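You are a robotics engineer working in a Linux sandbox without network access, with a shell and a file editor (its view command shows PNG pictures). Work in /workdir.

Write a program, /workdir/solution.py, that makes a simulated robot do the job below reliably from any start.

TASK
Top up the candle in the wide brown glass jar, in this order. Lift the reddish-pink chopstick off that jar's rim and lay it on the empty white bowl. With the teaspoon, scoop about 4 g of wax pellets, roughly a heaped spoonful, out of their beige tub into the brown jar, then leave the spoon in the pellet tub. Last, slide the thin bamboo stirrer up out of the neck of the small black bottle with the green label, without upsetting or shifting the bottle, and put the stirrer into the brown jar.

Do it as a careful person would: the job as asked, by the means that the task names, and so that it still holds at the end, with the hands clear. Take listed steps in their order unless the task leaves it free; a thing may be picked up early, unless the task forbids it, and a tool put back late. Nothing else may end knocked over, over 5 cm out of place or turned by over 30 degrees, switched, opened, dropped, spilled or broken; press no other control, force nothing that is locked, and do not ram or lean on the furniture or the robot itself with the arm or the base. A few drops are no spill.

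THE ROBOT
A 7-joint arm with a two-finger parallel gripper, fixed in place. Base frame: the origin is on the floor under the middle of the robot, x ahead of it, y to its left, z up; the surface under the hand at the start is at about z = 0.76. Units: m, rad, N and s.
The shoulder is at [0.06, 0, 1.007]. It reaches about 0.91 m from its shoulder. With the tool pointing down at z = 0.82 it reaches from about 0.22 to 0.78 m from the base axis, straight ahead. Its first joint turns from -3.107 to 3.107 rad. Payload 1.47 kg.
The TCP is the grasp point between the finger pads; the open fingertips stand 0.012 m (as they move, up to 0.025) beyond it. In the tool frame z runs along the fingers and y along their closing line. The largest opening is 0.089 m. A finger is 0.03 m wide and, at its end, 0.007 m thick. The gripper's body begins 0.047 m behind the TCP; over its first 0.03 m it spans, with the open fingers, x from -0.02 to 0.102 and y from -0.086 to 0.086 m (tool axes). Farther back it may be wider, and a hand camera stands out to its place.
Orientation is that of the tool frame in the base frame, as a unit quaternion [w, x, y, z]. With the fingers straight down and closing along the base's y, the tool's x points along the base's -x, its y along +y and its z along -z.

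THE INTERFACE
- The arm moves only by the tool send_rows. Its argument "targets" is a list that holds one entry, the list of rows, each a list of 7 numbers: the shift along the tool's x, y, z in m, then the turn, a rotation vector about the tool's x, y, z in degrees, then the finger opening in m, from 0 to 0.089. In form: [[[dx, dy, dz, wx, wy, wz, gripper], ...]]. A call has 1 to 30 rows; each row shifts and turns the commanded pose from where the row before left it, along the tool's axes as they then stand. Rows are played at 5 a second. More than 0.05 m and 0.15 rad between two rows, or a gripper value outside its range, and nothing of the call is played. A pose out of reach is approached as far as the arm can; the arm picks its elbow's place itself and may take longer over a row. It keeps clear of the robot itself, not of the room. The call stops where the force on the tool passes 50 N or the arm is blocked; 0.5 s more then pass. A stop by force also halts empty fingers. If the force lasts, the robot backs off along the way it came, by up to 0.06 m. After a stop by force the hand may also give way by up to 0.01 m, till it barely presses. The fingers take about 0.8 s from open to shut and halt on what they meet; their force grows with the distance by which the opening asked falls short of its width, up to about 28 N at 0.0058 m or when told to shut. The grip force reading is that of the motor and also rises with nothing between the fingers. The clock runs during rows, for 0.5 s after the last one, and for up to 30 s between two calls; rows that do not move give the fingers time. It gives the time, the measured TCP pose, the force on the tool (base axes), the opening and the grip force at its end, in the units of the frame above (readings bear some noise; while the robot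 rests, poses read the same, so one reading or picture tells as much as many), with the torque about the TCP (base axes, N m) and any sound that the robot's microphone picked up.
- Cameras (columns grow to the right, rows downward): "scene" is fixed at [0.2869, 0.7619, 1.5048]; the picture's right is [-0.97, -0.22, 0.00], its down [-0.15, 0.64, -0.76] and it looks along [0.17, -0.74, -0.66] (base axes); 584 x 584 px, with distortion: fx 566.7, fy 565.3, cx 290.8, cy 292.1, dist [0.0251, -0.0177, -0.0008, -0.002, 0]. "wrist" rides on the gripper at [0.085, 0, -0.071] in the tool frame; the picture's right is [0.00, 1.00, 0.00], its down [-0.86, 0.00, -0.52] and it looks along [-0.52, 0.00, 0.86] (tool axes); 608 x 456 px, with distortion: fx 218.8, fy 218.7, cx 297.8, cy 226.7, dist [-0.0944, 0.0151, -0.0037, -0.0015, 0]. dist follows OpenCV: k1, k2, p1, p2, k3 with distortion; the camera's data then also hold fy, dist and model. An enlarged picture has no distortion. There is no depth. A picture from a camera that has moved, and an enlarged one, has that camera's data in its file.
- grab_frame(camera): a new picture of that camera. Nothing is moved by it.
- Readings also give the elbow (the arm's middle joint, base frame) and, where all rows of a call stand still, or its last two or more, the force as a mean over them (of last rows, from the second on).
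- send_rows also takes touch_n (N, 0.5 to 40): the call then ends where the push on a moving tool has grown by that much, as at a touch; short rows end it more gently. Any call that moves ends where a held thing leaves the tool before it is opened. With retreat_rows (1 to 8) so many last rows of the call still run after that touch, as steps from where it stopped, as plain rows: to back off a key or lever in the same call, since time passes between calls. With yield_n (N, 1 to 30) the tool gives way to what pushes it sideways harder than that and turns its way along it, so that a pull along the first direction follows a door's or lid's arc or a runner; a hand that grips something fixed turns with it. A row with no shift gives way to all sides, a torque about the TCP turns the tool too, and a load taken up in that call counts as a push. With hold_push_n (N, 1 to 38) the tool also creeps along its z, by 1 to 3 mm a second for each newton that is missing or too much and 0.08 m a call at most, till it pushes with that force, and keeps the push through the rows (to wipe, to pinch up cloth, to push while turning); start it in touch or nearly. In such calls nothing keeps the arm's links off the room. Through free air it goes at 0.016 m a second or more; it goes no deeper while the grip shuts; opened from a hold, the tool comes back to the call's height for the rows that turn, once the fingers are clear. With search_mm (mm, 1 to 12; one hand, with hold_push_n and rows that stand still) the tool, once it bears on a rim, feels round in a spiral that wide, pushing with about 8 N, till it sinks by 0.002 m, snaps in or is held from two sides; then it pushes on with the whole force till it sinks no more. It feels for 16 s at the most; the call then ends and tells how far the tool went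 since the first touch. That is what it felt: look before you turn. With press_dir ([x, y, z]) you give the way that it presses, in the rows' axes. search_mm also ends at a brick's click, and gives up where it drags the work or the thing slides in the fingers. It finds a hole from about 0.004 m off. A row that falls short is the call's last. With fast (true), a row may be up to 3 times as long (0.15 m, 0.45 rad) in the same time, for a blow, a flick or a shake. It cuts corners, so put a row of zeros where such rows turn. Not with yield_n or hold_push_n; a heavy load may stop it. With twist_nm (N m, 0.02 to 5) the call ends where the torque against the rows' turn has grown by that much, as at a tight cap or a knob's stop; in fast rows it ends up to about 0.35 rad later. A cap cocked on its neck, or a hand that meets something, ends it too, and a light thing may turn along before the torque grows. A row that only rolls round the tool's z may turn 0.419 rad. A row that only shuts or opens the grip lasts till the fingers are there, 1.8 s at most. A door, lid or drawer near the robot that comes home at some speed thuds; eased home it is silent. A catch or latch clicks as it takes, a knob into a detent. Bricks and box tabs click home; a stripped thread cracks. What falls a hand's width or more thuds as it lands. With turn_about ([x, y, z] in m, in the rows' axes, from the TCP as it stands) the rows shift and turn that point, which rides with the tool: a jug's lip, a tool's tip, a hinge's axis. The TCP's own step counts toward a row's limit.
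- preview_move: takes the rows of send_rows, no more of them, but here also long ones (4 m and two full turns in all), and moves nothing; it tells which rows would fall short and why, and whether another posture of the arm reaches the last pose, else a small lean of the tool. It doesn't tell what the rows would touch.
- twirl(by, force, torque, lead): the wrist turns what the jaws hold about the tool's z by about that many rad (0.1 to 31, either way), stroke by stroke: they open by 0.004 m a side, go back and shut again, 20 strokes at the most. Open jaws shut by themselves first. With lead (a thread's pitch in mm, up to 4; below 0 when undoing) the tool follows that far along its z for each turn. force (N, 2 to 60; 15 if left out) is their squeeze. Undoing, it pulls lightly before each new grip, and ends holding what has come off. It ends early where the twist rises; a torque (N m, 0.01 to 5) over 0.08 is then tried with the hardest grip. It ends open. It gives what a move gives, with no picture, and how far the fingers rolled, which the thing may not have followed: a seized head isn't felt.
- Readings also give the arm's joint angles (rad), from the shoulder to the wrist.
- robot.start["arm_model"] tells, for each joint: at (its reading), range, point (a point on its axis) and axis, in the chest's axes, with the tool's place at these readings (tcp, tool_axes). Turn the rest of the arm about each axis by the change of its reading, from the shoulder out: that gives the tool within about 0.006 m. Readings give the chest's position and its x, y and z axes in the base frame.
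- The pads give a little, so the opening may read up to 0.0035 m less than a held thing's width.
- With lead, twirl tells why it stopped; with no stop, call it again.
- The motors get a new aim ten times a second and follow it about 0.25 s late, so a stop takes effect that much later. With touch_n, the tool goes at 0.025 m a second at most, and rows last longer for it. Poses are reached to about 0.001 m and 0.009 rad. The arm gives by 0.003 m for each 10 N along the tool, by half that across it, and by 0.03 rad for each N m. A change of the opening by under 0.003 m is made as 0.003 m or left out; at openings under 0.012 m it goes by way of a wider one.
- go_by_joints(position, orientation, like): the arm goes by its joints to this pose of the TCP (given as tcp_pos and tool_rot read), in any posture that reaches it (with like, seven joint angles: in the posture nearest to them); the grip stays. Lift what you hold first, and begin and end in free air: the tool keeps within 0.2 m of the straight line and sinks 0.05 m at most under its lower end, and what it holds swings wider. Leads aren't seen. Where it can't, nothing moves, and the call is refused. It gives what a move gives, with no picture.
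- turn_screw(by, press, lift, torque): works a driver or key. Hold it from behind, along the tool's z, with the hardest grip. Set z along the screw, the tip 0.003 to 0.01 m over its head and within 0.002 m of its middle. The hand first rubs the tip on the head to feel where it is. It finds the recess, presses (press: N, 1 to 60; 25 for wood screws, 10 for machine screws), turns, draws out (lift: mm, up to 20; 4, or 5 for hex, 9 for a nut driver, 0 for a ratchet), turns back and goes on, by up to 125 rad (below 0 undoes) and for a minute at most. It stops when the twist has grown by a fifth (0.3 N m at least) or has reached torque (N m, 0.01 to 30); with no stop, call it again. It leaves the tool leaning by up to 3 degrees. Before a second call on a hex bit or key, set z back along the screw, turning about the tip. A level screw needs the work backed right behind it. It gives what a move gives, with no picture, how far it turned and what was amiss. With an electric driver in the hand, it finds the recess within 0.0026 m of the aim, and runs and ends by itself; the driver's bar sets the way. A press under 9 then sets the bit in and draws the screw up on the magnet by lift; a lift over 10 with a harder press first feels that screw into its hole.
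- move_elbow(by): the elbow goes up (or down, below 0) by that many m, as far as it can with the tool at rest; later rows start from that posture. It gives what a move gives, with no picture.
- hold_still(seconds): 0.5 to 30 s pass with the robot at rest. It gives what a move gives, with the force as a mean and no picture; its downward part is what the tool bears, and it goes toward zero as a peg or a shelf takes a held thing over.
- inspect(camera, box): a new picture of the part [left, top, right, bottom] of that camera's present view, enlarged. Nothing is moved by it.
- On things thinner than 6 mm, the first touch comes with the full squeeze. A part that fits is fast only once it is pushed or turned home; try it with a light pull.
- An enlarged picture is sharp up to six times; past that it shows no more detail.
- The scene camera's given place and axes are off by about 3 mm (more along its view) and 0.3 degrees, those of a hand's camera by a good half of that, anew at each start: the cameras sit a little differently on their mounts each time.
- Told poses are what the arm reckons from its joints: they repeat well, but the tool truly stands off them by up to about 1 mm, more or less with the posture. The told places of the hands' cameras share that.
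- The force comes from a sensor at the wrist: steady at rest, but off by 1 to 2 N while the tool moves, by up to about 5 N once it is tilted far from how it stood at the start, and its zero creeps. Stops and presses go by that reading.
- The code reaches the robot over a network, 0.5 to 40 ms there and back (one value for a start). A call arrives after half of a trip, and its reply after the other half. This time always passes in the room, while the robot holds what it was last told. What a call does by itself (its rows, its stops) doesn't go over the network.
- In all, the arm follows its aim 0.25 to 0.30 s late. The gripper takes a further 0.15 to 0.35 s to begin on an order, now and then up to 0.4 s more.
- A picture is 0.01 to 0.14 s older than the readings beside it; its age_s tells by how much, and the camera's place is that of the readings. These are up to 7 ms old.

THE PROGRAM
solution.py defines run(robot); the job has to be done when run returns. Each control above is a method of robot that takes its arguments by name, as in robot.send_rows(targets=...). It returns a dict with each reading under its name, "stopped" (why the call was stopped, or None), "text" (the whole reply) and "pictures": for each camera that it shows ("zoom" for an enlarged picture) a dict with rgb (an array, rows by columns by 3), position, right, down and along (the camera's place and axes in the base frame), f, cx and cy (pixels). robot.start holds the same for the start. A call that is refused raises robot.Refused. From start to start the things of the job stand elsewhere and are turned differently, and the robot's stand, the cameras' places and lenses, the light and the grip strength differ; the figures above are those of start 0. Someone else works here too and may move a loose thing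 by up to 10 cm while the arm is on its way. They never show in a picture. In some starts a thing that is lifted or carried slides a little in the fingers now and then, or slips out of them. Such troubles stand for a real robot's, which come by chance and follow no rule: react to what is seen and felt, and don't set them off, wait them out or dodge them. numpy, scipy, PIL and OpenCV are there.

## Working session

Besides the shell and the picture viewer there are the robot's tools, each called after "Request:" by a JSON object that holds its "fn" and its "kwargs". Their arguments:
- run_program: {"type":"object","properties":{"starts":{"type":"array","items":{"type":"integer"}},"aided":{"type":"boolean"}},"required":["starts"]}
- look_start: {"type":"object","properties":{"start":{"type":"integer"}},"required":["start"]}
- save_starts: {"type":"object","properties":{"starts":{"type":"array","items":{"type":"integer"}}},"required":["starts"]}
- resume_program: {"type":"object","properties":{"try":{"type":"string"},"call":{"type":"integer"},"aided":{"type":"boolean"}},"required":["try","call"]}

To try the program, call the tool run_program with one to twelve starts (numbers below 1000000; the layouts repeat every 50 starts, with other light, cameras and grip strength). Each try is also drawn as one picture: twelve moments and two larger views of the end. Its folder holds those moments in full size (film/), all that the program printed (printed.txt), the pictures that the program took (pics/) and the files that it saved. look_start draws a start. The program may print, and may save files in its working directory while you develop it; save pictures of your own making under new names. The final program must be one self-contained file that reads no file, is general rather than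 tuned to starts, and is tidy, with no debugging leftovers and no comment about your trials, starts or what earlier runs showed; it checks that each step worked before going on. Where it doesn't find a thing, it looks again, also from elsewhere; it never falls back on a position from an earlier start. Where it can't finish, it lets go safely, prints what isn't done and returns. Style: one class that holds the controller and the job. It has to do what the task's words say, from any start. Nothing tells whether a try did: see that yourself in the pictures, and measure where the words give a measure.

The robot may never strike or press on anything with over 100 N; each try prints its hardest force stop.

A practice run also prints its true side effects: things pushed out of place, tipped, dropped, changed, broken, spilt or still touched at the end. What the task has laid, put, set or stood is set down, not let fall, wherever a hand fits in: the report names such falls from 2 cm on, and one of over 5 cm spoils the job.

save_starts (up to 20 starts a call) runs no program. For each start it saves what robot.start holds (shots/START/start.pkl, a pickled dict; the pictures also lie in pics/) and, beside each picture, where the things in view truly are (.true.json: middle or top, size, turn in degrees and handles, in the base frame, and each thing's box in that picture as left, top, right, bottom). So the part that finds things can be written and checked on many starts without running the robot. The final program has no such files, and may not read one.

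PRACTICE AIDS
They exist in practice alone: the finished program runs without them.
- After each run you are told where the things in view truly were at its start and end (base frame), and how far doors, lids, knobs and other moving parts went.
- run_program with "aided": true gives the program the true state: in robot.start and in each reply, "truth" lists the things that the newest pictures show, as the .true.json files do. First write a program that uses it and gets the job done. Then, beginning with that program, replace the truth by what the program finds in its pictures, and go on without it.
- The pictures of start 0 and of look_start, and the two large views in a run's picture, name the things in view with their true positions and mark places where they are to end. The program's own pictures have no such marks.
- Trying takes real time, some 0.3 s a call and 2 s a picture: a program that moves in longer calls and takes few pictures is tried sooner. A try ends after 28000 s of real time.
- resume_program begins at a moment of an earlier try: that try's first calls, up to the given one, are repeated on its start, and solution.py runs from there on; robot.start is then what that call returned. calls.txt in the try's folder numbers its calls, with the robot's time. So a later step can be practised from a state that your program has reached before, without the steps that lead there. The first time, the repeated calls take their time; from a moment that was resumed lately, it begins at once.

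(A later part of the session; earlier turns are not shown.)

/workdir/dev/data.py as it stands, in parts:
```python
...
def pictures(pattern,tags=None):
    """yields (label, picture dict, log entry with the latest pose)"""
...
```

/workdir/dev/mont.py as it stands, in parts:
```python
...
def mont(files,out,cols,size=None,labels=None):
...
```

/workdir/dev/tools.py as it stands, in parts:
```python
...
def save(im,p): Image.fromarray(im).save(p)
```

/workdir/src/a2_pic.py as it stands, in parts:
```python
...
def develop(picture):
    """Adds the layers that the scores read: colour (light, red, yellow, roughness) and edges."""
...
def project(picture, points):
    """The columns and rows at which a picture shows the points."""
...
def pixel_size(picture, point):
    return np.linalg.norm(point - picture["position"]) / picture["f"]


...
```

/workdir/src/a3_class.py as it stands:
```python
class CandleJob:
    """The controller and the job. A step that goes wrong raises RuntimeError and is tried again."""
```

```bash
cd /workdir; cat src/b_core.py src/c_see.py
```

```text
    def __init__(self, robot):
        self.robot = robot
        self.reading = robot.start
        self.pose = self.measured_pose()
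        self.grip = min(WIDE_OPEN, robot.start["opening"])
        self.load_arm(robot.start)
        self.load_cameras(robot.start)
        self.vessels = {}
        self.sticks = {}
        self.spoon = None
        self.bottle = None
        self.held = None
        self.hold = None
        self.poured = False

    # ---------------------------------------------------------------- the arm's model

    def load_arm(self, start):
        model = start["arm_model"]
        chest = shift(start["chest position"])
        chest[:3, :3] = np.transpose(start["chest axes"])
        self.joint_zero = np.array(model["at"])
        self.joint_range = np.array(model["range"])
        self.joint_points = apply(chest, model["point"])
        self.joint_axes = unit(model["axis"]) @ chest[:3, :3].T
        self.joint_cross = np.cross(np.eye(3), self.joint_axes[:, None])
        self.tool_zero = chest @ shift(model["tcp"])
        self.tool_zero[:3, :3] = Rotation.from_matrix(
            chest[:3, :3] @ np.transpose(model["tool_axes"])).as_matrix()
        self.shoulder = self.joint_points[1]

    def forward(self, joints):
        """The tool's pose and the Jacobian at these joint angles."""
        angles = (joints - self.joint_zero)[:, None, None]
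        cross = self.joint_cross
        turns = np.eye(3) + np.sin(angles) * cross + (1 - np.cos(angles)) * (cross @ cross)
        link, points, axes = np.eye(4), np.empty((7, 3)), np.empty((7, 3))
        for k in range(7):
            points[k] = link[:3, :3] @ self.joint_points[k] + link[:3, 3]
            axes[k] = link[:3, :3] @ self.joint_axes[k]
            link[:3, :3] = link[:3, :3] @ turns[k]
            link[:3, 3] = points[k] - link[:3, :3] @ self.joint_points[k]
        pose = link @ self.tool_zero
        return pose, np.vstack([np.cross(axes, pose[:3, 3] - points).T, 0.3 * axes.T])

    def solve(self, pose, joints, relax=0.0):
        """Joint angles near these that reach the pose with some reserve, or None."""
        low, high = self.joint_range.T
        for count in range(45 if relax else 15):
            now, jacobian = self.forward(joints)
            twist = cv2.Rodrigues(pose[:3, :3] @ now[:3, :3].T)[0].ravel()
            error = np.r_[pose[:3, 3] - now[:3, 3], 0.3 * twist]
            inverted = jacobian.T @ np.linalg.inv(jacobian @ jacobian.T + 2e-4 * np.eye(6))
            wish = 1.2 * (np.maximum(low + 0.3 - joints, 0) - np.maximum(joints - high + 0.3, 0))
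            wish[2] -= relax * joints[2]
            change = inverted @ error + (wish - inverted @ jacobian @ wish) * (count < 35)
            if np.linalg.norm(error) < 1e-3 and (not relax or np.abs(change).max() < 3e-3):
                return joints if joints[3] > 0.65 else None
            change *= min(1.0, 0.4 / np.abs(change).max())
            joints = np.clip(joints + change, low + 0.04, high - 0.04)
        return None

    def postures(self, pose):
        """Yields postures that reach the pose, the plainest first."""
        outward = self.outward(pose[:3, 3])
        roll = np.radians((outward - heading(pose[:3, 1]) + 90) % 360 - 180)
        outward = np.radians(outward)
        seeds = [(0.0, 0.0, roll)]
        seeds += [(side, 0.0, roll) for side in (0.9, -0.9)]
        seeds += [(side, -2.0 * side, roll + 2.0 * side) for side in (1.2, -1.2)]
        for swivel, forearm, wrist in seeds:
            wrist = np.clip((wrist + np.pi) % (2 * np.pi) - np.pi, -2.8, 2.8)
            seed = np.array([outward - 0.7 * swivel, 0.3, swivel, 1.6, forearm, 1.0, wrist])
            joints = self.solve(pose, seed, relax=0.02 if swivel else 0.3)
            if joints is not None:
                yield joints

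    def follow(self, joints, poses):
        """The posture after going through the poses, or None if the arm can't."""
        for pose in subdivide([self.forward(joints)[0]] + list(poses), 0.05, 15):
            joints = self.solve(pose, joints)
            if joints is None:
                return None
        return joints

    def reachable(self, poses):
        """Whether the arm can go through the poses from its plainest posture at the first."""
        joints = next(self.postures(poses[0]), None)
        return joints is not None and self.follow(joints, poses[1:]) is not None

    def outward(self, point):
        return heading(np.asarray(point)[:2] - self.shoulder[:2])

    # ---------------------------------------------------------------- keeping clear

    @staticmethod
    def hand_points(opening):
        """Points on the fingers, their links, the gripper's body, the camera and the wrist."""
        half = opening / 2
        slices = [  # z, the values of x, the values of y (mirrored)
            (0.025, (-0.016, 0, 0.016), (half, half + 0.007)),
            (0.012, (-0.016, 0, 0.016), (half, half + 0.014)),
            (-0.005, (-0.016, 0.016), (half, half + 0.015)),
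            (-0.022, (-0.016, 0.016), (half, half + 0.017)),
            (-0.036, (-0.012, 0.012), (half + 0.015, half + 0.031)),
            (-0.050, (-0.008, 0.008), (half + 0.044,)),
            (-0.050, (-0.021, 0.021), (0, 0.025, 0.05)),
            (-0.066, (-0.008, 0.008), (half + 0.053,)),
            (-0.085, (-0.027, 0.027), (0.025, 0.053)),
            (-0.085, (-0.066, -0.04), (0.016,)),
            (-0.130, (-0.066,), (0.016,)),
            (-0.064, (0.097,), (0.014,)), (-0.077, (0.074,), (0.014,)),
            (-0.087, (0.112,), (0.014,)), (-0.100, (0.06, 0.09), (0.014,)),
            (-0.130, (-0.036, 0.036), (0, 0.05)),
            (-0.190, (-0.042, 0, 0.042), (0, 0.055)),
            (-0.260, (-0.05, 0, 0.05), (0, 0.05))]
        return np.array([(x, side * y, z) for z, xs, ys in slices
                         for x, y, side in product(xs, ys, (1, -1))])

    @staticmethod
    def distance_to_outline(points, centre, outline):
        local = np.c_[np.linalg.norm(points[:, :2] - centre[:2], axis=1), points[:, 2] - TABLE]
        nearest = np.inf
        for first, second in zip(np.array(outline), np.array(outline)[1:]):
            edge = second - first
            share = np.clip((local - first) @ edge / (edge @ edge), 0, 1)
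            nearest = min(nearest, np.linalg.norm(local - first - share[:, None] * edge, axis=1).min())
        return nearest

    def clearance(self, poses, shape, spare=()):
        """The least distance from a shape, taken through the poses, to the known things."""
        path = [poses[0]] + subdivide(poses, 0.012, 8)
        points = np.vstack([apply(pose, shape) for pose in path])
        solids = [(centre, OUTLINES[name]) for name, centre in self.vessels.items() if name not in spare]
        if "jar" in self.vessels and "wick" not in spare:
            solids.append((self.vessels["jar"], WICK))
        if self.bottle is not None and "bottle" not in spare:
            solids.append((self.bottle, BOTTLE))
        room = [self.distance_to_outline(points, centre, outline) for centre, outline in solids]
        if "table" not in spare:
            room.append(points[:, 2].min() - TABLE)
        for name, stick in self.sticks.items():
            if name not in spare and name != self.held:
                local = apply(inverse(stick), points)
                local[:, 0] -= np.clip(local[:, 0], 0, STICKS[name][0])
                room.append(np.linalg.norm(local, axis=1).min() - STICKS[name][1])
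        return min(room, default=np.inf)

    @staticmethod
    def shape_of(name):
        if name == "spoon":
            return np.vstack([SPOON_HANDLE, SPOON_BOWL, SPOON_BOWL * (1, -1, 1), (0, 0, -SPOON_BRIM)])
        return np.outer(np.linspace(0, STICKS[name][0], 30), (1, 0, 0))

    def raised(self, pose):
        """The pose, lifted until the hand and what it holds are above everything on the table."""
        shape = self.hand_points(self.grip)
        if self.held:
            shape = np.vstack([shape, apply(inverse(self.hold), self.shape_of(self.held))])
        return shift(UP * max(0.0, FREE_AIR - apply(pose, shape)[:, 2].min())) @ pose

    # ---------------------------------------------------------------- moving

    def measured_pose(self):
        pose = shift(self.reading["tcp_pos"])
        pose[:3, :3] = Rotation.from_quat(np.roll(self.reading["tool_rot"], -1)).as_matrix()
        return pose

    def joints(self):
        return np.array(self.reading["joint angles"])

    def rows(self, poses):
        rows = []
        for first, second in zip([self.pose] + poses, poses):
            step = inverse(first) @ second
            twist = Rotation.from_matrix(step[:3, :3]).as_rotvec(degrees=True)
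            rows.append([*step[:3, 3].tolist(), *twist.tolist(), float(self.grip)])
        return rows

    def arrive(self, reading, goal):
        """Takes in a move's reading; tells whether the tool got to its goal."""
        self.reading = reading
        measured = self.measured_pose()
        distance, angle = gap(measured, goal)
        there = not reading["stopped"] and distance < 0.004 and angle < 1.5
        self.pose = blend(goal, measured, 0.5) if there else measured
        if self.held and reading["opening"] < 0.0015:
            name, self.held = self.held, None
            raise RuntimeError(f"the {name} slipped out of the fingers")
        return there

    def move(self, poses, step=0.03, angle=7.0, touch=None):
        """Goes through the poses. With touch (N), tells whether a touch ended the move."""
        path = subdivide([self.pose] + list(poses), step, angle)
        options = {"touch_n": touch} if touch else {}
        for begin in range(0, len(path), 30):
            part = path[begin:begin + 30]
            reading = self.robot.send_rows(targets=[self.rows(part)], **options)
            if not self.arrive(reading, part[-1]):
                if touch and reading["stopped"]:
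                    return True
                if reading["stopped"] or gap(self.pose, part[-1])[0] > 0.012:
                    raise RuntimeError(reading["stopped"] or "the arm fell short")
        return False

    def creep(self, poses, step=0.005):
        """Goes slowly through the poses, where nothing is meant to be touched hard."""
        if self.move(poses, step, 3.0, touch=4.0):
            raise RuntimeError("the hand met something on its way")

    def touch_down(self, pose, step, force):
        """Goes toward the pose until something stops the tool twice at the same place."""
        place = None
        while self.move([pose], step, 2.0, touch=force):
            if place is not None and gap(place, self.pose)[0] < 0.002:
                return True
            place = self.pose
        return False

    def rise(self):
        """Lifts the hand into free air, drawing it in where the arm is too far stretched."""
        above = self.raised(self.pose)
        if gap(self.pose, above)[0] > 0.005:
            inward = -unit(np.r_[(above[:3, 3] - self.shoulder)[:2], 0])
            options = [shift(inward * distance) @ above for distance in (0.0, 0.02, 0.04, 0.06)]
            self.move([next((pose for pose in options if self.follow(self.joints(), [pose]) is not None),
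                            options[-1])])

    def can_move(self, poses):
        """Asks the robot whether it can go through the poses from where it is."""
        reply = self.robot.preview_move(targets=[self.rows(list(poses))])
        return not str(reply.get("would fall short", "")).startswith("row")

    def travel(self, pose, then=()):
        """Goes by free air to the pose, in a posture from which the poses after it can be reached."""
        above = self.raised(pose)
        self.rise()
        for joints in self.postures(above):
            if self.follow(joints, [pose, *then]) is None:
                continue
            orientation = np.roll(Rotation.from_matrix(above[:3, :3]).as_quat(), 1)
            try:
                reading = self.robot.go_by_joints(
                    position=above[:3, 3].tolist(), orientation=orientation.tolist(), like=joints.tolist())
            except self.robot.Refused:
                continue
            if not self.arrive(reading, above) and reading["stopped"]:
                raise RuntimeError(reading["stopped"])
            if not then or self.can_move([pose, *then]):
                if gap(self.pose, pose)[0] > 0.002:
                    self.move([pose])
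                return True
        return False

        self.grip = opening
        self.arrive(self.robot.send_rows(targets=[self.rows([self.pose] * 2)]), self.pose)
        return self.reading["opening"]

    def take(self, name, hold):
        """Shuts the fingers on a thing; hold is the tool's pose in that thing's frame."""
        if not 0.003 < self.set_grip(0.0) < 0.012:
            self.set_grip(AJAR)
            raise RuntimeError(f"the fingers missed the {name}")
        self.held, self.hold = name, hold

    def release(self):
        self.held = None
        self.set_grip(0.018)

    def load_cameras(self, start):
        self.wrist = inverse(self.pose) @ shift(start["pictures"]["wrist"]["position"])
        scene = start["pictures"]["scene"]
        eye, look = np.array(scene["position"]), np.array(scene["along"])
        self.bench = eye + look * (TABLE - eye[2]) / look[2]

    def blank_hand(self, picture):
        """Takes the hand, and what it holds, out of a picture's layers."""
        points = self.hand_points(self.reading["opening"])
        fingers = points[(points[:, 2] > -0.07) & (np.abs(points[:, 0]) < 0.02)]
        body = lattice((0.022, -0.03), np.linspace(-0.062, 0.062, 7), (-0.046, -0.065))
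        parts = [body] + [fingers[(side * fingers[:, 1] >= 0) & (low <= fingers[:, 2]) & (fingers[:, 2] <= high)]
                          for side in (1, -1) for low, high in ((-0.025, 0.03), (-0.07, -0.02))]
        if self.held:
            cube = lattice(*[(-0.004, 0.004)] * 3)
            parts.append(apply(inverse(self.hold), self.shape_of(self.held)[:, None] + cube).reshape(-1, 3))
        mask = np.zeros(picture["rgb"].shape[:2], np.uint8)
        for part in parts:
            corners = np.transpose(project(picture, apply(self.measured_pose(), part))).astype(np.int32)
            cv2.fillConvexPoly(mask, cv2.convexHull(corners), 1)
        hidden = cv2.dilate(mask, np.ones((7, 7))) > 0
        picture["colour"][hidden] = picture["edges"][hidden] = np.nan
        return picture

    def view_of(self, point, distance=0.36, slants=(0, 12, 24, 36), changes=(0, 30, -30, 60, -60, 100, -100)):
        """Brings the hand camera over a point, as upright as the arm allows."""
        outward = self.outward(point)
        for slant, change in sorted(product(slants, changes), key=lambda o: slants.index(o[0]) + abs(o[1] - changes[0]) / 25):
            pose = self.raised(shift(point) @ turn("z", outward + change) @ turn("y", -slant)
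                               @ shift(0, 0, distance) @ hand(0, 9) @ shift(-self.wrist[:3, 3]))
            joints = next(self.postures(pose), None)
            if joints is not None and joints[3] < 2.85 and self.travel(pose):
                return
        raise RuntimeError("there is no place to look from")
```

```bash
cd /workdir; cat src/d_job.py; cat dev/stub.py dev/aided.py
```

```text
    # ---------------------------------------------------------------- sticks

    def stick_grasps(self, name, holds, spare=()):
        """Yields the holds that the hand can come in to, with the pose to come from."""
        stick = self.sticks[name]
        for hold in holds:
            grasp = stick @ hold
            ready = grasp @ shift(0, 0, -0.06)
            room = self.clearance([ready, grasp], self.hand_points(AJAR), (name, "table", *spare))
            lowest = apply(grasp, self.hand_points(AJAR))[:, 2].min()
            if room > 0.006 and lowest > TABLE - 0.0005 and self.reachable([self.raised(ready), ready, grasp]):
                yield hold, ready

    def pick_stick(self, name, hold, ready, way_out):
        self.set_grip(AJAR)
        grasp = self.sticks[name] @ hold
        if not self.travel(ready, [grasp, *way_out]):
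            raise RuntimeError(f"no posture reaches the {name}")
        self.confirm(name)
        self.creep([grasp @ shift(0, 0, -0.025)])
        self.confirm(name)
        self.creep([grasp], 0.003)
        self.take(name, hold)
        self.move(way_out[:-1], 0.004, 1.0)
        self.move(way_out[-1:], 0.015)
        self.check_hold()

    def chopstick_places(self, hold):
        """Yields ways of laying the chopstick across the bowl, as the tool's poses."""
        bowl = self.vessels["bowl"]
        middle = np.clip(hold[0, 3] - 0.085, 0.088, 0.127)
        rest = shift(*bowl, RIM["bowl"] + STICKS["chopstick"][1])
        options = []
        for azimuth, spin in product(range(0, 360, 15), range(-75, 76, 15)):
            stick = rest @ turn("z", azimuth) @ shift(-middle, 0, 0) @ turn("x", spin)
            pose = stick @ hold
            tilt = gap(pose, hand(heading(pose[:3, 0])))[1]
            if tilt < 50:
                crowding = (np.linalg.norm(pose[:2, 3] - self.shoulder[:2])
                            - np.linalg.norm(pose[:2, 3] - self.vessels["jar"]))
                options.append((tilt + 0.1 * gap(pose, self.pose)[1] + 400 * crowding, len(options), stick))
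        for _, _, stick in sorted(options):
            pose, over = stick @ hold, shift(UP * 0.07)
            if (self.clearance([stick], self.shape_of("chopstick"), ("bowl", "chopstick")) > 0.03
                    and self.clearance([over @ pose, pose], self.hand_points(0.018), ("chopstick",)) > 0.004
                    and self.reachable([over @ pose, pose])):
                yield pose

    def pick_chopstick(self):
        stick = self.sticks["chopstick"]
        spots = (0.178, 0.19, 0.037) if stick[2, 3] > TABLE + 0.02 else (0.178, 0.037, 0.16, 0.055)
        options = sorted(product(spots, (0, 15, -15, 30, -30, 42, -42), (0, 15, 30), (0, 1)),
                         key=lambda o: abs(o[1]) + 1.2 * o[2] + 25 * spots.index(o[0]) + 100 * o[3])
        holds = []
        for spot, spin, lean, away in options:
            depth = np.clip(TABLE + FINGER_TIP - apply(stick, (spot, 0, 0))[2], 0.015, 0.022)
            holds.append(shift(spot, 0, 0) @ turn("x", spin)
                         @ hand(180 * ((spot > 0.1) != away), lean) @ shift(0, 0, -depth))
        for hold, ready in self.stick_grasps("chopstick", holds):
            if next(self.chopstick_places(hold), None) is not None:
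                grasp = stick @ hold
                lift = max(0.03, TABLE + 0.135 - stick[2, 3])
                if self.reachable([grasp, shift(UP * lift) @ grasp]):
                    way_out = [shift(UP * height) @ grasp for height in (0.012, lift)]
                    return self.pick_stick("chopstick", hold, ready, way_out)
        raise RuntimeError("the chopstick can't be reached")

    def carry(self, options):
        """Takes what is held to the first of these lists of poses that the arm can go through."""
        for poses in options:
            level = shift(UP * max(0.0, self.pose[2, 3] - poses[0][2, 3])) @ poses[0]
            if self.follow(self.joints(), [level, *poses]) is not None and self.can_move([level, *poses]):
                self.move([level, poses[0]], 0.02, 5.0)
                return poses
            if self.travel(poses[0], poses[1:]):
                return poses
        raise RuntimeError(f"there is no way to take the {self.held} there")

    def lay_chopstick(self):
        for _ in range(5):
            poses = self.carry([shift(UP * 0.07) @ pose, pose] for pose in self.chopstick_places(self.hold))
            if self.has_slid() or self.has_moved("bowl"):
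                continue
            self.creep([shift(UP * 0.015) @ poses[-1]])
            if self.has_slid() or self.has_moved("bowl"):
                self.move(poses[:1])
                continue
            self.touch_down(shift(UP * -0.001) @ poses[-1], 0.0015, 1.0)
            self.sticks["chopstick"] = self.pose @ inverse(self.hold)
            self.release()
            self.move([self.pose @ shift(0, 0, -0.03)], 0.006)
            return
        raise RuntimeError("the chopstick couldn't be lined up with the bowl")

    def chopstick_on_bowl(self):
        ends = apply(self.sticks["chopstick"], self.shape_of("chopstick")[[0, -1]])
        bowl = apply(inverse(self.sticks["chopstick"]), (*self.vessels["bowl"], RIM["bowl"]))
        return abs(bowl[1]) < 0.04 and 0.055 < bowl[0] < 0.16 and np.abs(ends[:, 2] - RIM["bowl"]).max() < 0.015

    def move_chopstick(self):
        if not self.held:
            for name in ("bowl", "jar", "chopstick"):
                self.find(name)
            if self.chopstick_on_bowl():
                return
            self.pick_chopstick()
        self.lay_chopstick()
        self.find("bowl")
        self.find("chopstick")
        if not self.chopstick_on_bowl():
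            raise RuntimeError("the chopstick doesn't lie on the bowl")

    # ---------------------------------------------------------------- the spoon

    def pick_spoon(self):
        self.set_grip(AJAR)
        for lean in (5, 0, 10, 15, -5):
            heel = 0.016 * np.sin(np.radians(abs(lean)))
            hold = shift(SPOON_GRIP, 0, heel - SPOON_BRIM) @ hand(0, lean) @ shift(0, 0, -FINGER_TIP)
            grasp = self.spoon @ hold
            ready = shift(UP * 0.07) @ grasp
            if (self.clearance([ready, grasp], self.hand_points(AJAR), ("table",)) > 0.004
                    and self.travel(ready, [grasp])):
                break
        else:
            raise RuntimeError("the spoon can't be reached")
        self.confirm("spoon")
        self.creep([shift(UP * 0.012) @ self.spoon @ hold])
        self.confirm("spoon")
        grasp = self.spoon @ hold
        self.move([shift(UP * 0.006) @ grasp], 0.004)
        if not self.move([shift(UP * -0.006) @ grasp], 0.0015, touch=2.0):
            raise RuntimeError("the fingers didn't find the table")
        self.move([shift(UP * 0.0005) @ self.pose])
        self.take("spoon", shift(UP * 0.0005) @ hold)
        self.move([shift(UP * 0.01) @ self.pose], 0.004)
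        self.move([shift(UP * 0.11) @ self.pose], 0.02)
        self.check_hold()

    def in_tub(self, azimuth, stations):
        """The spoon's poses at stations (forward of the tub's middle, over its rim, pitch)."""
        tub = shift(*self.vessels["tub"], RIM["tub"]) @ turn("z", azimuth)
        return [tub @ shift(ahead, 0, height) @ turn("y", pitch) for ahead, height, pitch in stations]

    def over_jar(self, azimuth, swing, side):
        """The spoon's poses for tipping it out over the jar's middle, clear above the wick."""
        middle = shift(*self.vessels["jar"], TABLE + WICK[-1][1] + 0.019)
        stations = ((0, 0, 0), (0.2, 10, 22), (0.5, 25, 48), (0.8, 40, 72), (1, 50, 92))
        return [middle @ turn("z", azimuth + share * swing) @ turn("y", pitch) @ turn("x", side * roll)
                @ shift(-0.005, side * 0.005, 0) for share, pitch, roll in stations]

    def holding(self, poses):
        return [pose @ self.hold for pose in poses]

    def spoon_routes(self):
        """Yields (azimuth in the tub, way of tipping) that suit the arm, the easiest first."""
        outward = self.outward(self.vessels["jar"])
        tips = [(outward - side * off, -side * swing, side)
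                for off, swing, side in product((15, 35, 55, 80), (0, 30), (1, -1))]
        options = sorted(product(tips, (0, 25, -25, 50, -50, 80, -80, 110, -110, 140, -140)),
                         key=lambda o: abs(o[1]) + abs(o[0][1]) + 1.5 * abs(abs(o[0][0] + o[0][1] - outward) - 55))
        shape, good = self.hand_points(0.008), {}
        for tip, change in options:
            azimuth = tip[0] + change
            pour, scoop = self.holding(self.over_jar(*tip)), self.holding(self.in_tub(azimuth, SCOOP))
            if tip not in good:
                good[tip] = self.clearance(pour, shape) > 0.012 and self.reachable(pour)
            if good[tip] and self.clearance(scoop, shape, ("tub",)) > 0.012 and self.reachable(scoop + pour):
                yield azimuth, tip

    def move_spoon(self, poses, step, angle):
        self.move(self.holding(subdivide([self.pose @ inverse(self.hold)] + poses, step, angle)))

    def glide(self, goal):
        """Takes the spoon to a pose, starting and stopping softly."""
        start = self.pose @ inverse(self.hold)
        distance, angle = gap(start, goal)
        shares = np.linspace(0, 1, int(np.clip(max(distance / 0.008, angle / 2.5), 6, 30)) + 1)[1:]
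        self.move(self.holding([blend(start, goal, s * s * (3 - 2 * s)) for s in shares]), 0.045, 8.4)

    def scoop(self):
        """Fills the spoon; returns the way of tipping it that the arm can reach from here."""
        for _ in range(6):
            for azimuth, tip in self.spoon_routes():
                route = self.holding(self.in_tub(azimuth, SCOOP) + self.over_jar(*tip))
                if self.travel(route[0], route[1:]):
                    break
            else:
                raise RuntimeError("there is no way from the tub to the jar")
            if self.has_slid() or self.has_moved("tub"):
                continue
            stations = self.in_tub(azimuth, SCOOP)
            self.move_spoon(stations[1:2], 0.012, 5.0)
            self.move_spoon(stations[2:], 0.004, 2.5)
            if self.spoon_load() > 0.5:
                return tip
        raise RuntimeError("the spoon didn't fill")

    def pour(self, tip):
        for _ in range(5):
            self.glide(self.over_jar(*tip)[0])
            if not (self.has_slid() or self.has_moved("jar")):
                break
        stations = self.over_jar(*tip)
        self.move_spoon(stations[1:], 0.01, 3.0)
        self.poured = True
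        self.robot.hold_still(seconds=1.0)
        self.move_spoon(stations[-2::-1], 0.02, 7.0)
        if self.spoon_load() > 0.3:
            raise RuntimeError("the pellets stayed in the spoon")

    def add_pellets(self):
        if not self.held:
            for name in ("jar", "tub", "spoon"):
                self.find(name)
            self.pick_spoon()
        self.pour(self.scoop())

    def leave_spoon(self):
        now = heading((self.pose @ inverse(self.hold))[:3, 0])
        for _ in range(5):
            routes = (self.holding(self.in_tub(now + change, REST))
                      for change in sorted(range(-165, 181, 15), key=abs))
            poses = self.carry(route for route in routes if self.reachable(route)
                               and self.clearance(route, self.hand_points(0.018), ("tub",)) > 0.01)
            if self.has_slid() or self.has_moved("tub"):
                continue
            self.move(poses[1:2], 0.012, 5.0)
            self.move(poses[2:], 0.003, 2.0, touch=2.0)
            self.release()
            self.move([self.pose @ shift(0, 0, -0.06)], 0.008)
            self.find("tub")
            return
        raise RuntimeError("the spoon couldn't be lined up with the tub")

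    # ---------------------------------------------------------------- the stirrer

    def stirrer_places(self, hold):
        """Yields ways of standing the stirrer in the jar, beside the wick and leaning toward the rim."""
        jar = shift(*self.vessels["jar"], TABLE)
        wish = turn("z", self.outward(self.vessels["jar"])) @ hand(0, 35)
        options = []
        for azimuth, spin in product(range(0, 360, 20), range(0, 360, 20)):
            lean = turn("y", -60) @ turn("x", spin) @ hold
            options.append((gap(turn("z", azimuth) @ lean, wish)[1], azimuth, spin, lean))
        for (_, azimuth, _, lean), side in product(sorted(options)[:80], (0.018, -0.018)):
            poses = [jar @ turn("z", azimuth) @ shift(ahead, side, height) @ lean
                     for ahead, height in ((0.0, 0.125), (0.0, 0.08), (-0.024, 0.006))]
            if (self.clearance(poses, self.hand_points(0.018), ("stirrer",)) > 0.007
                    and self.reachable([self.raised(poses[0]), *poses])):
                yield poses

    def pick_stirrer(self):
        """Grips the stirrer a little more upright than it leans, which frees it from the neck."""
        leaning = self.sticks["stirrer"]
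        direction = leaning[:3, 0]
        stick = along(leaning[:3, 3], unit(direction + 0.25 * (UP - direction)))
        wish = turn("z", self.outward(stick[:3, 3])) @ hand(0, 35)
        holds = [shift(0.132, 0, 0) @ turn("x", spin) @ hand(0, -lean) @ shift(0, 0, -0.012)
                 for spin, lean in product(range(0, 360, 10), (55, 45, 35, 25))]
        holds = sorted(holds, key=lambda hold: gap(stick @ hold, wish)[1])[:60]
        shown = inverse(leaning) @ stick
        for hold, ready in self.stick_grasps("stirrer", [shown @ hold for hold in holds]):
            grasp = leaning @ hold
            out = shift(stick[:3, 0] * 0.07) @ grasp
            way_out = [out, shift(UP * 0.06) @ out]
            if self.reachable([grasp, *way_out]) and next(self.stirrer_places(inverse(shown) @ hold), None):
                self.pick_stick("stirrer", hold, ready, way_out)
                return
        raise RuntimeError("the stirrer can't be reached")

    def put_stirrer(self):
        for _ in range(5):
            poses = self.carry(self.stirrer_places(self.hold))
            if self.has_slid() or self.has_moved("jar"):
                continue
            self.creep(poses[1:2])
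            self.touch_down(poses[2], 0.004, 2.0)
            self.sticks["stirrer"] = self.pose @ inverse(self.hold)
            self.release()
            self.robot.hold_still(seconds=0.5)
            self.move([self.pose @ shift(0, 0, -0.05)], 0.006)
            return
        raise RuntimeError("the stirrer couldn't be lined up with the jar")

    def move_stirrer(self):
        if not self.held:
            self.find("jar")
            self.find("stirrer")
            self.pick_stirrer()
        self.put_stirrer()
        self.find("jar")

    # ---------------------------------------------------------------- the job

    def back_off(self):
        if not self.held:
            self.set_grip(AJAR)
        self.move([self.pose @ shift(0, 0, -0.05)], 0.01)

    def run(self):
        steps = [("lay the chopstick on the bowl", self.move_chopstick),
                 ("spoon the pellets into the jar", self.add_pellets),
                 ("leave the spoon in the tub", self.leave_spoon),
                 ("put the stirrer into the jar", self.move_stirrer)]
        for index, (task, step) in enumerate(steps):
            for _ in range(4):
                try:
                    step()
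                    break
                except (RuntimeError, self.robot.Refused) as trouble:
                    print(f"Trying to {task}: {trouble}.")
                    self.back_off()
            else:
                print("Not done: " + "; ".join(task for task, _ in steps[index:]) + ".")
                return
        print("The job is done.")

class Aided(CandleJob):
    def true(self,name,near=None):
        t=self.robot.truth[name]; c=np.array(t['centre'])
        if name in OUTLINES or name=='bottle': return c[:2]
        if name=='spoon': return shift(c[0],c[1],TABLE+SPOON_BRIM)@turn('z',t['yaw'])@shift(0.047,0,0)
        L=STICKS[name][0]; best=None
        for s in (1,-1):
            d=turn('z',t['yaw'])[:3,:3]@np.array([np.cos(np.radians(t['tilt'])),0,s*np.sin(np.radians(t['tilt']))])
            if name=='stirrer':
                d=d*np.sign(d[2]); st=along(c-d*L/2,d)
                cost=np.linalg.norm(apply(st,(0.057,0,0))[:2]-self.true('bottle')) if near is None else -d@near[:3,0]
                if near is None: cost=-(d[:2]@(c[:2]-self.true('bottle')))
            else:
                st=along(c-d*L/2,d); cost=0 if near is None else -d@near[:3,0]
            if best is None or cost<best[0]: best=(cost,st)
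        return best[1]
    def snap(self,tag):
        self.robot.tag=tag; self.robot.grab_frame(camera='wrist'); self.robot.tag=''
    def store(self,name):
        v=self.true(name)
        if name in OUTLINES: self.vessels[name]=v
        elif name=='spoon': self.spoon=v
        else: self.sticks[name]=v
        if name=='stirrer': self.bottle=self.true('bottle')
    def zoom(self,tag,point,half):
        w=self.robot.start['pictures']['wrist']; P0=shift(self.robot.start['tcp_pos']); P0[:3,:3]=Rotation.from_quat(np.roll(self.robot.start['tool_rot'],-1)).as_matrix()
        C=shift(w['position']); C[:3,:3]=np.array([w['right'],w['down'],w['along']]).T
        q=apply(inverse(self.measured_pose()@inverse(P0)@C),point); u=w['cx']+w['f']*q[0]/q[2]; v=w['cy']+w['f']*q[1]/q[2]; h=half*w['f']/q[2]
        self.robot.tag=tag; self.robot.inspect(camera='wrist',box=[int(max(0,u-h)),int(max(0,v-h)),int(min(607,u+h)),int(min(455,v+h))]); self.robot.tag=''
    def find(self,name):
        if not hasattr(self,'surveyed'):
            self.surveyed=1; self.view_of(self.bench,0.55,(12,24,36)); self.snap('survey')
        if name not in self.robot.truth: self.robot.grab_frame(camera='scene')
        c=np.array(self.robot.truth[name]['centre']); c[2]=TABLE; c[:2]+=np.random.uniform(-0.015,0.015,2)
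        if name=='stirrer':
            c[2]=0.84
            for ch in (-35,35):
                self.view_of(c,0.33,(40,48),(ch,)); self.snap('find stirrer'); self.zoom('zoom stirrer',c,0.08)
        elif name!='chopstick':
            self.view_of(c); self.snap('find '+name)
        self.store(name)
    def confirm(self,name):
        self.snap('confirm '+name)
        old=self.spoon if name=='spoon' else self.sticks[name]
        if gap(old,self.true(name))[0]>0.004: raise RuntimeError(f'the {name} was moved')
    def has_moved(self,name):
        old=self.vessels[name]; self.store(name)
        return np.linalg.norm(old-self.vessels[name])>0.003
    def check_hold(self): self.has_slid()
    def has_slid(self):
        self.snap('hold '+self.held)
        t=self.robot.truth[self.held]; P=self.measured_pose()
        mid={'spoon':(-0.047,0,-0.003)}.get(self.held) or (STICKS[self.held][0]/2,0,0)
        want=apply(inverse(self.hold),mid); got=apply(inverse(P),t['centre'])
        tilt=abs(np.degrees(np.arcsin((P@inverse(self.hold))[2,0])))
        off=(got-want)*1000; last=getattr(self,'last',None)
        if last and last[0] is self.hold and np.abs(off-last[1]).max()>1.8 or np.abs(off).max()>5:
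            print(f"   [{self.robot.n}] hold {self.held}: off {np.round(off,1)} tilt {t['tilt']} vs {tilt:.0f} op {self.reading['opening']}")
        self.last=(self.hold,off)
        return False
    def spoon_load(self):
        self.robot.tag='load'; self.robot.inspect(camera='wrist',box=[196,40,396,240]); self.robot.tag=''
        return 0.0 if self.poured else 1.0
def run(robot):
    spy=Spy(robot); job=Aided(spy); spy.job=job
    job.run(); print('cpu',time.process_time())

import json, time
NAMES={'amber candle jar':'jar','bamboo stirrer':'stirrer','oil bottle':'bottle','rosewood chopstick':'chopstick','teaspoon':'spoon','wax pellet tub':'tub','weighing bowl':'bowl'}
class Spy:
    """logs calls and truth"""
    def __init__(s,robot):
        s.r=robot; s.start=robot.start; s.Refused=robot.Refused; s.truth={}; s.log=open('log.jsonl','w'); s.n=0; s.tag=''; s.job=None; s.seen={}; s.was={}; s.note('start',robot.start)
    def note(s,what,rep):
        for t in rep.get('truth') or []:
            if t['name'] in NAMES:
                n=NAMES[t['name']]; old=s.truth.get(n); s.truth[n]=t
                held=s.job.held if s.job else None
                if n==held: s.was[n]=s.n+3
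                if old and n!=held and np.linalg.norm(np.subtract(old['centre'],t['centre']))>(0.004 if n in('jar','bowl','tub','bottle') else 0.014) and abs(s.n-s.seen.get(n,-9))<1000 and s.was.get(n,-9)<s.seen.get(n,0):
                    print(f"   [{s.n}] MOVED {n} {old['centre']} {old['yaw']} -> {t['centre']} {t['yaw']} tilt {t['tilt']} tcp {rep.get('tcp_pos')}")
                s.seen[n]=s.n
        pics={k:{a:(b.tolist() if hasattr(b,'tolist') else b) for a,b in p.items() if a!='rgb'} for k,p in (rep.get('pictures') or {}).items()}
        s.log.write(json.dumps(dict(n=s.n,what=what,tag=s.tag,held=s.job.held if s.job else None,truth=s.truth,fresh=[k for k,v in s.seen.items() if v==s.n],pics=pics,**{k:rep.get(k) for k in ('time_s','tcp_pos','tool_rot','opening','stopped','joint angles','contact_force')}))+'\n'); s.log.flush()
        for k,p in (rep.get('pictures') or {}).items():
            if what!='start': cv2.imwrite(f'v{s.n:03d}_{k}.png',p['rgb'][...,::-1])
    def __getattr__(s,a):
        def f(**kw):
            s.n+=1
            try: rep=getattr(s.r,a)(**kw)
            except s.r.Refused as e:
                print(f'   [{s.n}] {a} refused: {e}'); raise
            if rep.get('stopped') and 'as was asked' not in rep['stopped']: print(f'   [{s.n}] stopped: {rep["stopped"][:90]}')
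            if a=='preview_move' and 'would fall short' in rep: print(f'   [{s.n}] preview: {rep["text"][:200]}')
            s.note(a,rep); return rep
        return f
```

```bash
cd /workdir; cat dev/pv.py dev/data.py dev/p3.py dev/mont.py; ls runs; cat dev/x1.py
```

```text
import sys,time; sys.path.insert(0,'/workdir/dev')
from data import *; from truth import layout,start,K
exec(''.join(open('/workdir/src/'+f).read() for f in ('a_head.py','a2_pic.py','a3_class.py','b_core.py','c_see.py','d_job.py')))
def shots(cam,S=range(50)):
    for s in S:
        st=start(s); p=dict(st['pictures'][cam]); p['file']=f'/workdir/shots/{s}/pics/000_{cam}.png'
        yield f'{cam}{s}',p,dict(truth=layout(s),tag=cam,tcp_pos=st['tcp_pos'],tool_rot=st['tool_rot'],opening=st['opening'],held=None)
def visible(p,c,m=25):
    u,v=project(p,np.array(c,float)[None]); H,W=p['rgb'].shape[:2]
    return m<u[0]<W-m and m<v[0]<(H-m if p['f']>300 else 300)
J=CandleJob(type('R',(),{'start':start(0)})())
def prep(p,e,mask=True):
    p=develop(p); J.reading=e; J.held=None
    if mask and (p['f']<300): J.blank_hand(p)
    return p
def bench(lab):
    s=int(''.join(c for c in lab.split(':')[0].split('start')[-1] if c.isdigit())); sc=start(s%50)['pictures']['scene']
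    return np.array(sc['position'])+np.array(sc['along'])*(TABLE-sc['position'][2])/sc['along'][2]
import json,glob,os,numpy as np,cv2
def pictures(pattern,tags=None):
    """yields (label, picture dict, log entry with the latest pose)"""
    for d in sorted(glob.glob('/workdir/runs/'+pattern)):
        if not os.path.exists(d+'/log.jsonl'): continue
        last={}
        for l in open(d+'/log.jsonl'):
            e=json.loads(l)
            if e['tcp_pos']: last={k:e[k] for k in('tcp_pos','tool_rot','opening')}
            if e['what']=='start': continue
            for k,p in e['pics'].items():
                if tags and not any(e['tag'].startswith(t) for t in tags): continue
                f=f"{d}/v{e['n']:03d}_{k}.png"; p=dict(p); p['rgb']=cv2.imread(f)[...,::-1].copy(); p['file']=f
                yield f"{os.path.basename(d)}:{e['n']}",p,{**e,**last}
from pv import *
import collections,warnings; warnings.simplefilter('ignore')
S=collections.defaultdict(list); t0=time.time()
src=[*shots('scene',range(0,50,2)),*pictures('013*',['survey'])] if sys.argv[1]=='a' else [*shots('wrist',range(0,50,2)),*pictures('013_start[2-5]',['find bowl','find tub','find jar'])]
for lab,p,e in src:
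    p=prep(p,e)
    for n in RINGS:
        c=np.array(layout(int(lab[5:]))[n]['centre'] if ':' not in lab else e['truth'].get(n,{'centre':[9,9,0]})['centre'])
        near=e['tag']=='find '+n
        if e['tag'].startswith('find') and not near: continue
        tops=vessels_in(p,n,c if near else bench(lab),0.3 if near else 0.65,3)
        good=[v for v,g in tops if np.linalg.norm(g-c[:2])<0.025]; bad=[v for v,g in tops if np.linalg.norm(g-c[:2])>0.025]
        if visible(p,c,30):
            S[n,e['tag'][:4]].append([max(good,default=-1),max(bad,default=-1)])
            if max(good,default=-1)<max(bad,default=-1): print('miss',lab,n,[(round(v,2),(g-c[:2]).round(2).tolist()) for v,g in tops])
for k in sorted(S): a=np.array(S[k]); print(k,len(a),'true',np.percentile(a[:,0],[0,10,50]).round(2),'false',np.percentile(a[:,1],[50,90,100]).round(2))
print(time.time()-t0)
import sys
from PIL import Image, ImageDraw
def mont(files,out,cols,size=None,labels=None):
    ims=[Image.open(f).convert('RGB') for f in files]
    if size: ims=[i.resize((size,int(size*i.height/i.width)),Image.LANCZOS) for i in ims]
    w=max(i.width for i in ims);h=max(i.height for i in ims)
    rows=(len(ims)+cols-1)//cols
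    M=Image.new('RGB',(w*cols,h*rows))
    d=ImageDraw.Draw(M)
    for k,i in enumerate(ims):
        M.paste(i,((k%cols)*w,(k//cols)*h))
        d.text(((k%cols)*w+3,(k//cols)*h+3),labels[k] if labels else files[k][-28:],fill=(255,0,255))
    M.save(out)
if __name__=='__main__':
    mont(sys.argv[4:],sys.argv[1],int(sys.argv[2]),int(sys.argv[3]) or None)
004_start0
005_start0
006_start0
007_start0
008_start0
009_start0
010_start0
010_start1
010_start7
011_start0
012_start0
013_start16
013_start2
013_start3
013_start4
013_start5
013_start6
013_start8
013_start9
014_start8
015_start8
016_start8
import pickle
def resume(robot,s,cls=Aided):
    st=pickle.load(open(f'/workdir/shots/{s}/start.pkl','rb'))
    now=robot.start; spy=Spy(robot); spy.start=st; job=cls(spy); spy.job=job
    job.reading=now; job.pose=job.measured_pose()
    for c in ('scene','wrist'):
        for t in json.load(open(f'/workdir/shots/{s}/pics/000_{c}.true.json'))['things']:
            if t['name'] in NAMES: spy.truth.setdefault(NAMES[t['name']],t)
    for n in OUTLINES: job.store(n)
    return job
VAR={
'A':SCOOP,
'B':[(-0.005,0.045,0),(-0.005,0.012,45),(-0.005,-0.018,45),(0.008,-0.035,42),(0.026,-0.035,33),(0.028,-0.026,27),(0.028,-0.016,19),(0.024,-0.007,13),(0.018,0.003,6),(0.010,0.016,-3),(0,0.045,-3)],
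'C':[(-0.005,0.045,0),(-0.012,0.012,48),(-0.012,-0.018,48),(0.002,-0.040,46),(0.024,-0.040,36),(0.027,-0.030,29),(0.027,-0.018,20),(0.024,-0.008,13),(0.018,0.003,6),(0.010,0.016,-3),(0,0.045,-3)],
}
def run(robot):
    job=resume(robot,0); job.held='spoon'; job.grip=0.0
    job.hold=shift(SPOON_GRIP,0,0.0019-SPOON_BRIM)@hand(0,5)@shift(0,0,-FINGER_TIP)
    spots=[(0.30,0.26),(0.30,0.38),(0.42,0.26),(0.42,0.38),(0.30,-0.1),(0.42,-0.1)]
    for k,(v,az) in enumerate((('A',-40),('B',20),('C',80),('A',-100),('B',-160+360),('C',140))):
        st=job.in_tub(az,VAR[v]); r=job.holding(st)
        print(v,az,'clear',round(job.clearance(r,job.hand_points(0.008))*1000,1),job.travel(r[0],r[1:]))
        job.move_spoon(st[1:2],0.012,5.0); job.move_spoon(st[2:],0.004,2.5)
        job.robot.inspect(camera='wrist',box=[176,40,416,220]); job.has_slid()
        o=shift(*spots[k],0.89)@turn('z',az)
        job.glide(o); job.glide(shift(0,0,-0.11)@o)
        low=shift(0,0,-0.105)@o
        job.move_spoon([low@turn('y',p)@turn('x',q) for p,q in ((15,22),(35,45),(55,70))],0.01,3)
        job.move_spoon([shift(0,0,0.05)@low@turn('y',45)@turn('x',45),o],0.02,7)
        job.move([shift(0,0,0.02)@job.pose@shift(-0.05,0,0)])
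        job.robot.tag='count'; job.robot.inspect(camera='wrist',box=[196,40,396,190]); job.robot.tag=''
```

View /workdir/start0/pics/000_scene.png

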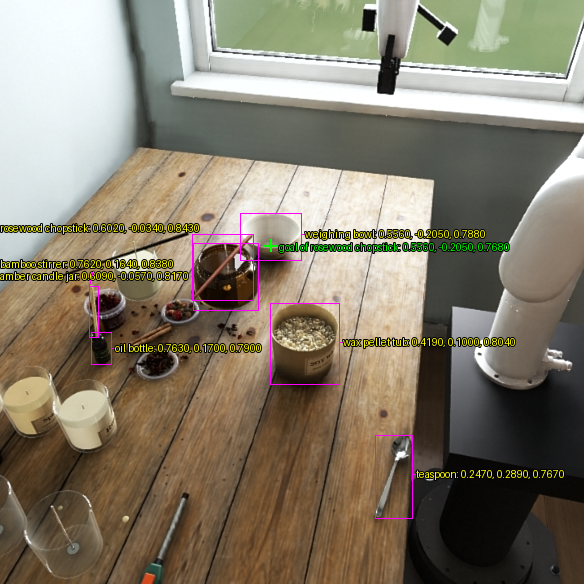

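```bash
cd /workdir; python3 - <<'E'
import sys; sys.path.insert(0,'dev')
from data import *; from mont import mont
L=[(l,p['file'],e['tag']) for l,p,e in pictures('013_start2')]
for x in L: print(x[0],x[2])
L=[(l,p['file'],e['tag']) for l,p,e in pictures('013_start[2345]',['find jar'])]
mont([x[1] for x in L[:6]],'dev/m1.png',3,None,[x[0]+x[2] for x in L])
E
```

```text
013_start2:2 survey
013_start2:4 find bowl
013_start2:6 find jar
013_start2:11 confirm chopstick
013_start2:13 confirm chopstick
013_start2:18 hold chopstick
013_start2:21 hold chopstick
013_start2:23 hold chopstick
013_start2:30 find bowl
013_start2:32 find jar
013_start2:34 find tub
013_start2:36 find spoon
013_start2:41 confirm spoon
013_start2:43 confirm spoon
013_start2:50 hold spoon
013_start2:55 hold spoon
013_start2:59 load
013_start2:61 hold spoon
013_start2:66 load
013_start2:69 hold spoon
013_start2:76 find tub
013_start2:78 find jar
013_start2:80 find stirrer
013_start2:81 zoom stirrer
013_start2:83 find stirrer
013_start2:84 zoom stirrer
013_start2:89 confirm stirrer
013_start2:91 confirm stirrer
013_start2:96 hold stirrer
013_start2:99 hold stirrer
013_start2:107 find jar
```

View /workdir/dev/m1.png

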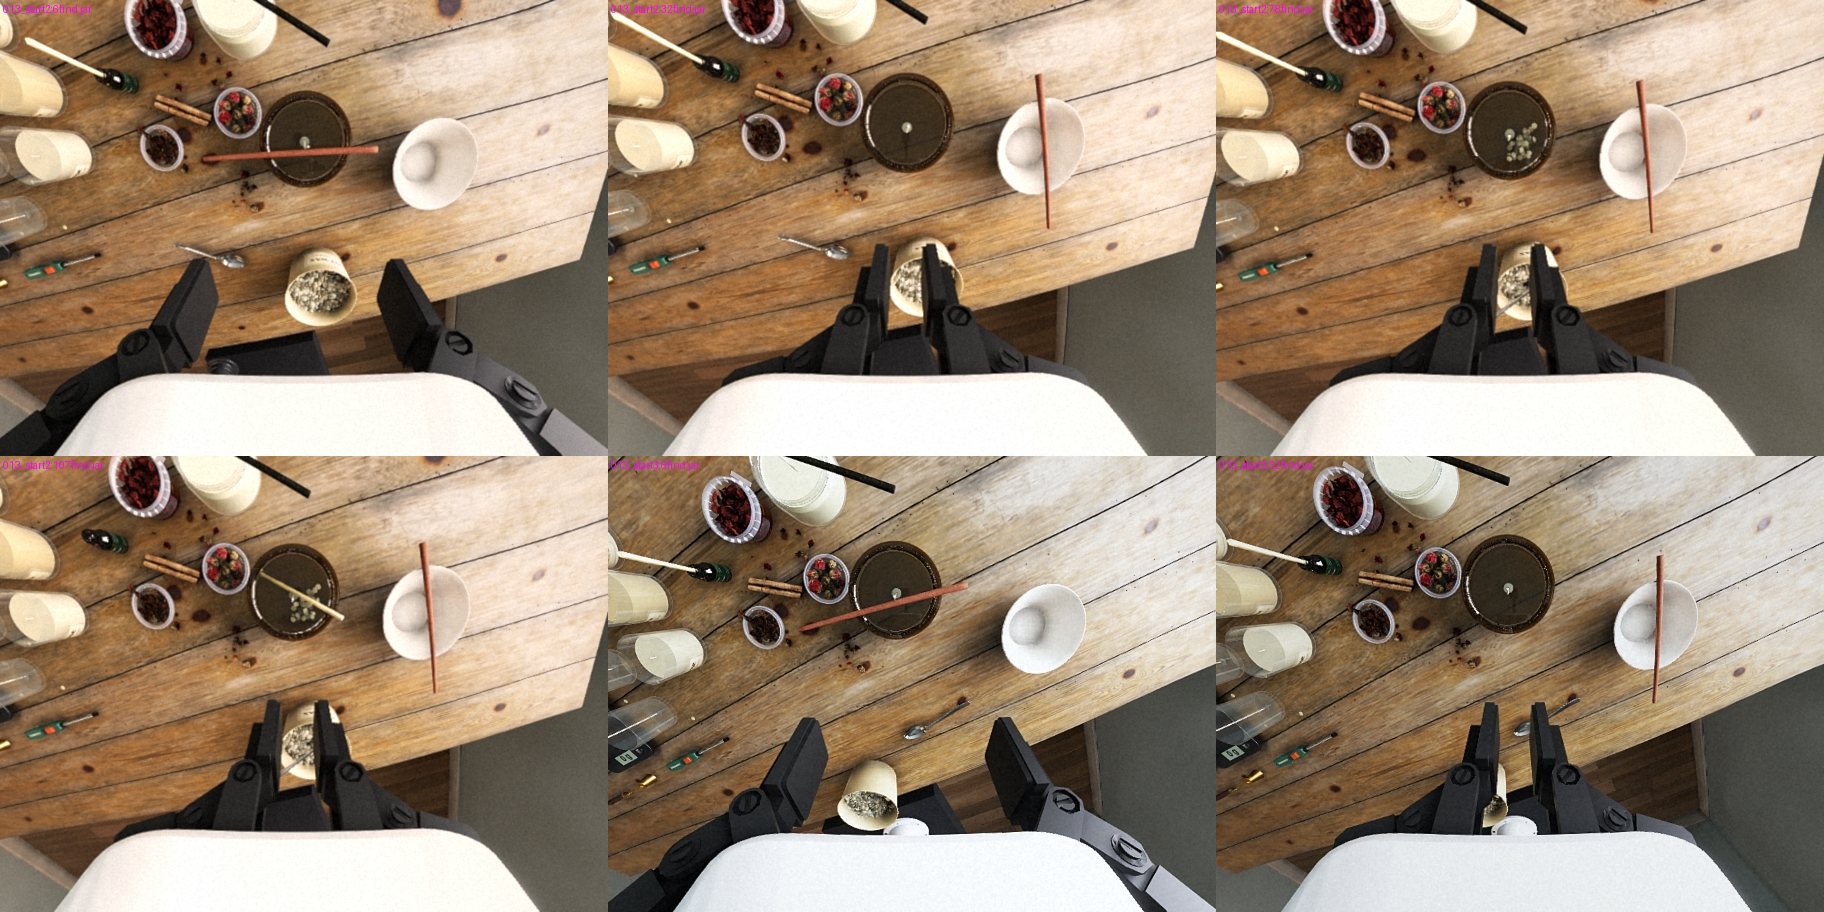

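```bash
cd /workdir; python3 - <<'E'
import sys; sys.path.insert(0,'dev')
from pv import *
from PIL import Image
rows=[]
for tag in ('find spoon','confirm spoon'):
    L=list(pictures('013*',[tag]))
    for part in ([L] if tag[0]=='f' else [L[0::2],L[1::2]]):
        row=[]
        for l,p,e in part[:8]:
            d=develop(p); c=np.array(e['truth']['spoon']['centre']); u,v=project(d,c[None]); h=int(0.09/pixel_size(d,c))
            h=min(h,130)
            im=Image.fromarray(p['rgb']).crop((int(u[0])-h,int(v[0])-h,int(u[0])+h,int(v[0])+h)).resize((230,230),Image.LANCZOS); row.append(np.array(im))
        while len(row)<8: row.append(row[0]*0)
        rows.append(np.hstack(row))
Image.fromarray(np.vstack(rows)).save('dev/m1.png')
E
```

```text
(no output)
```

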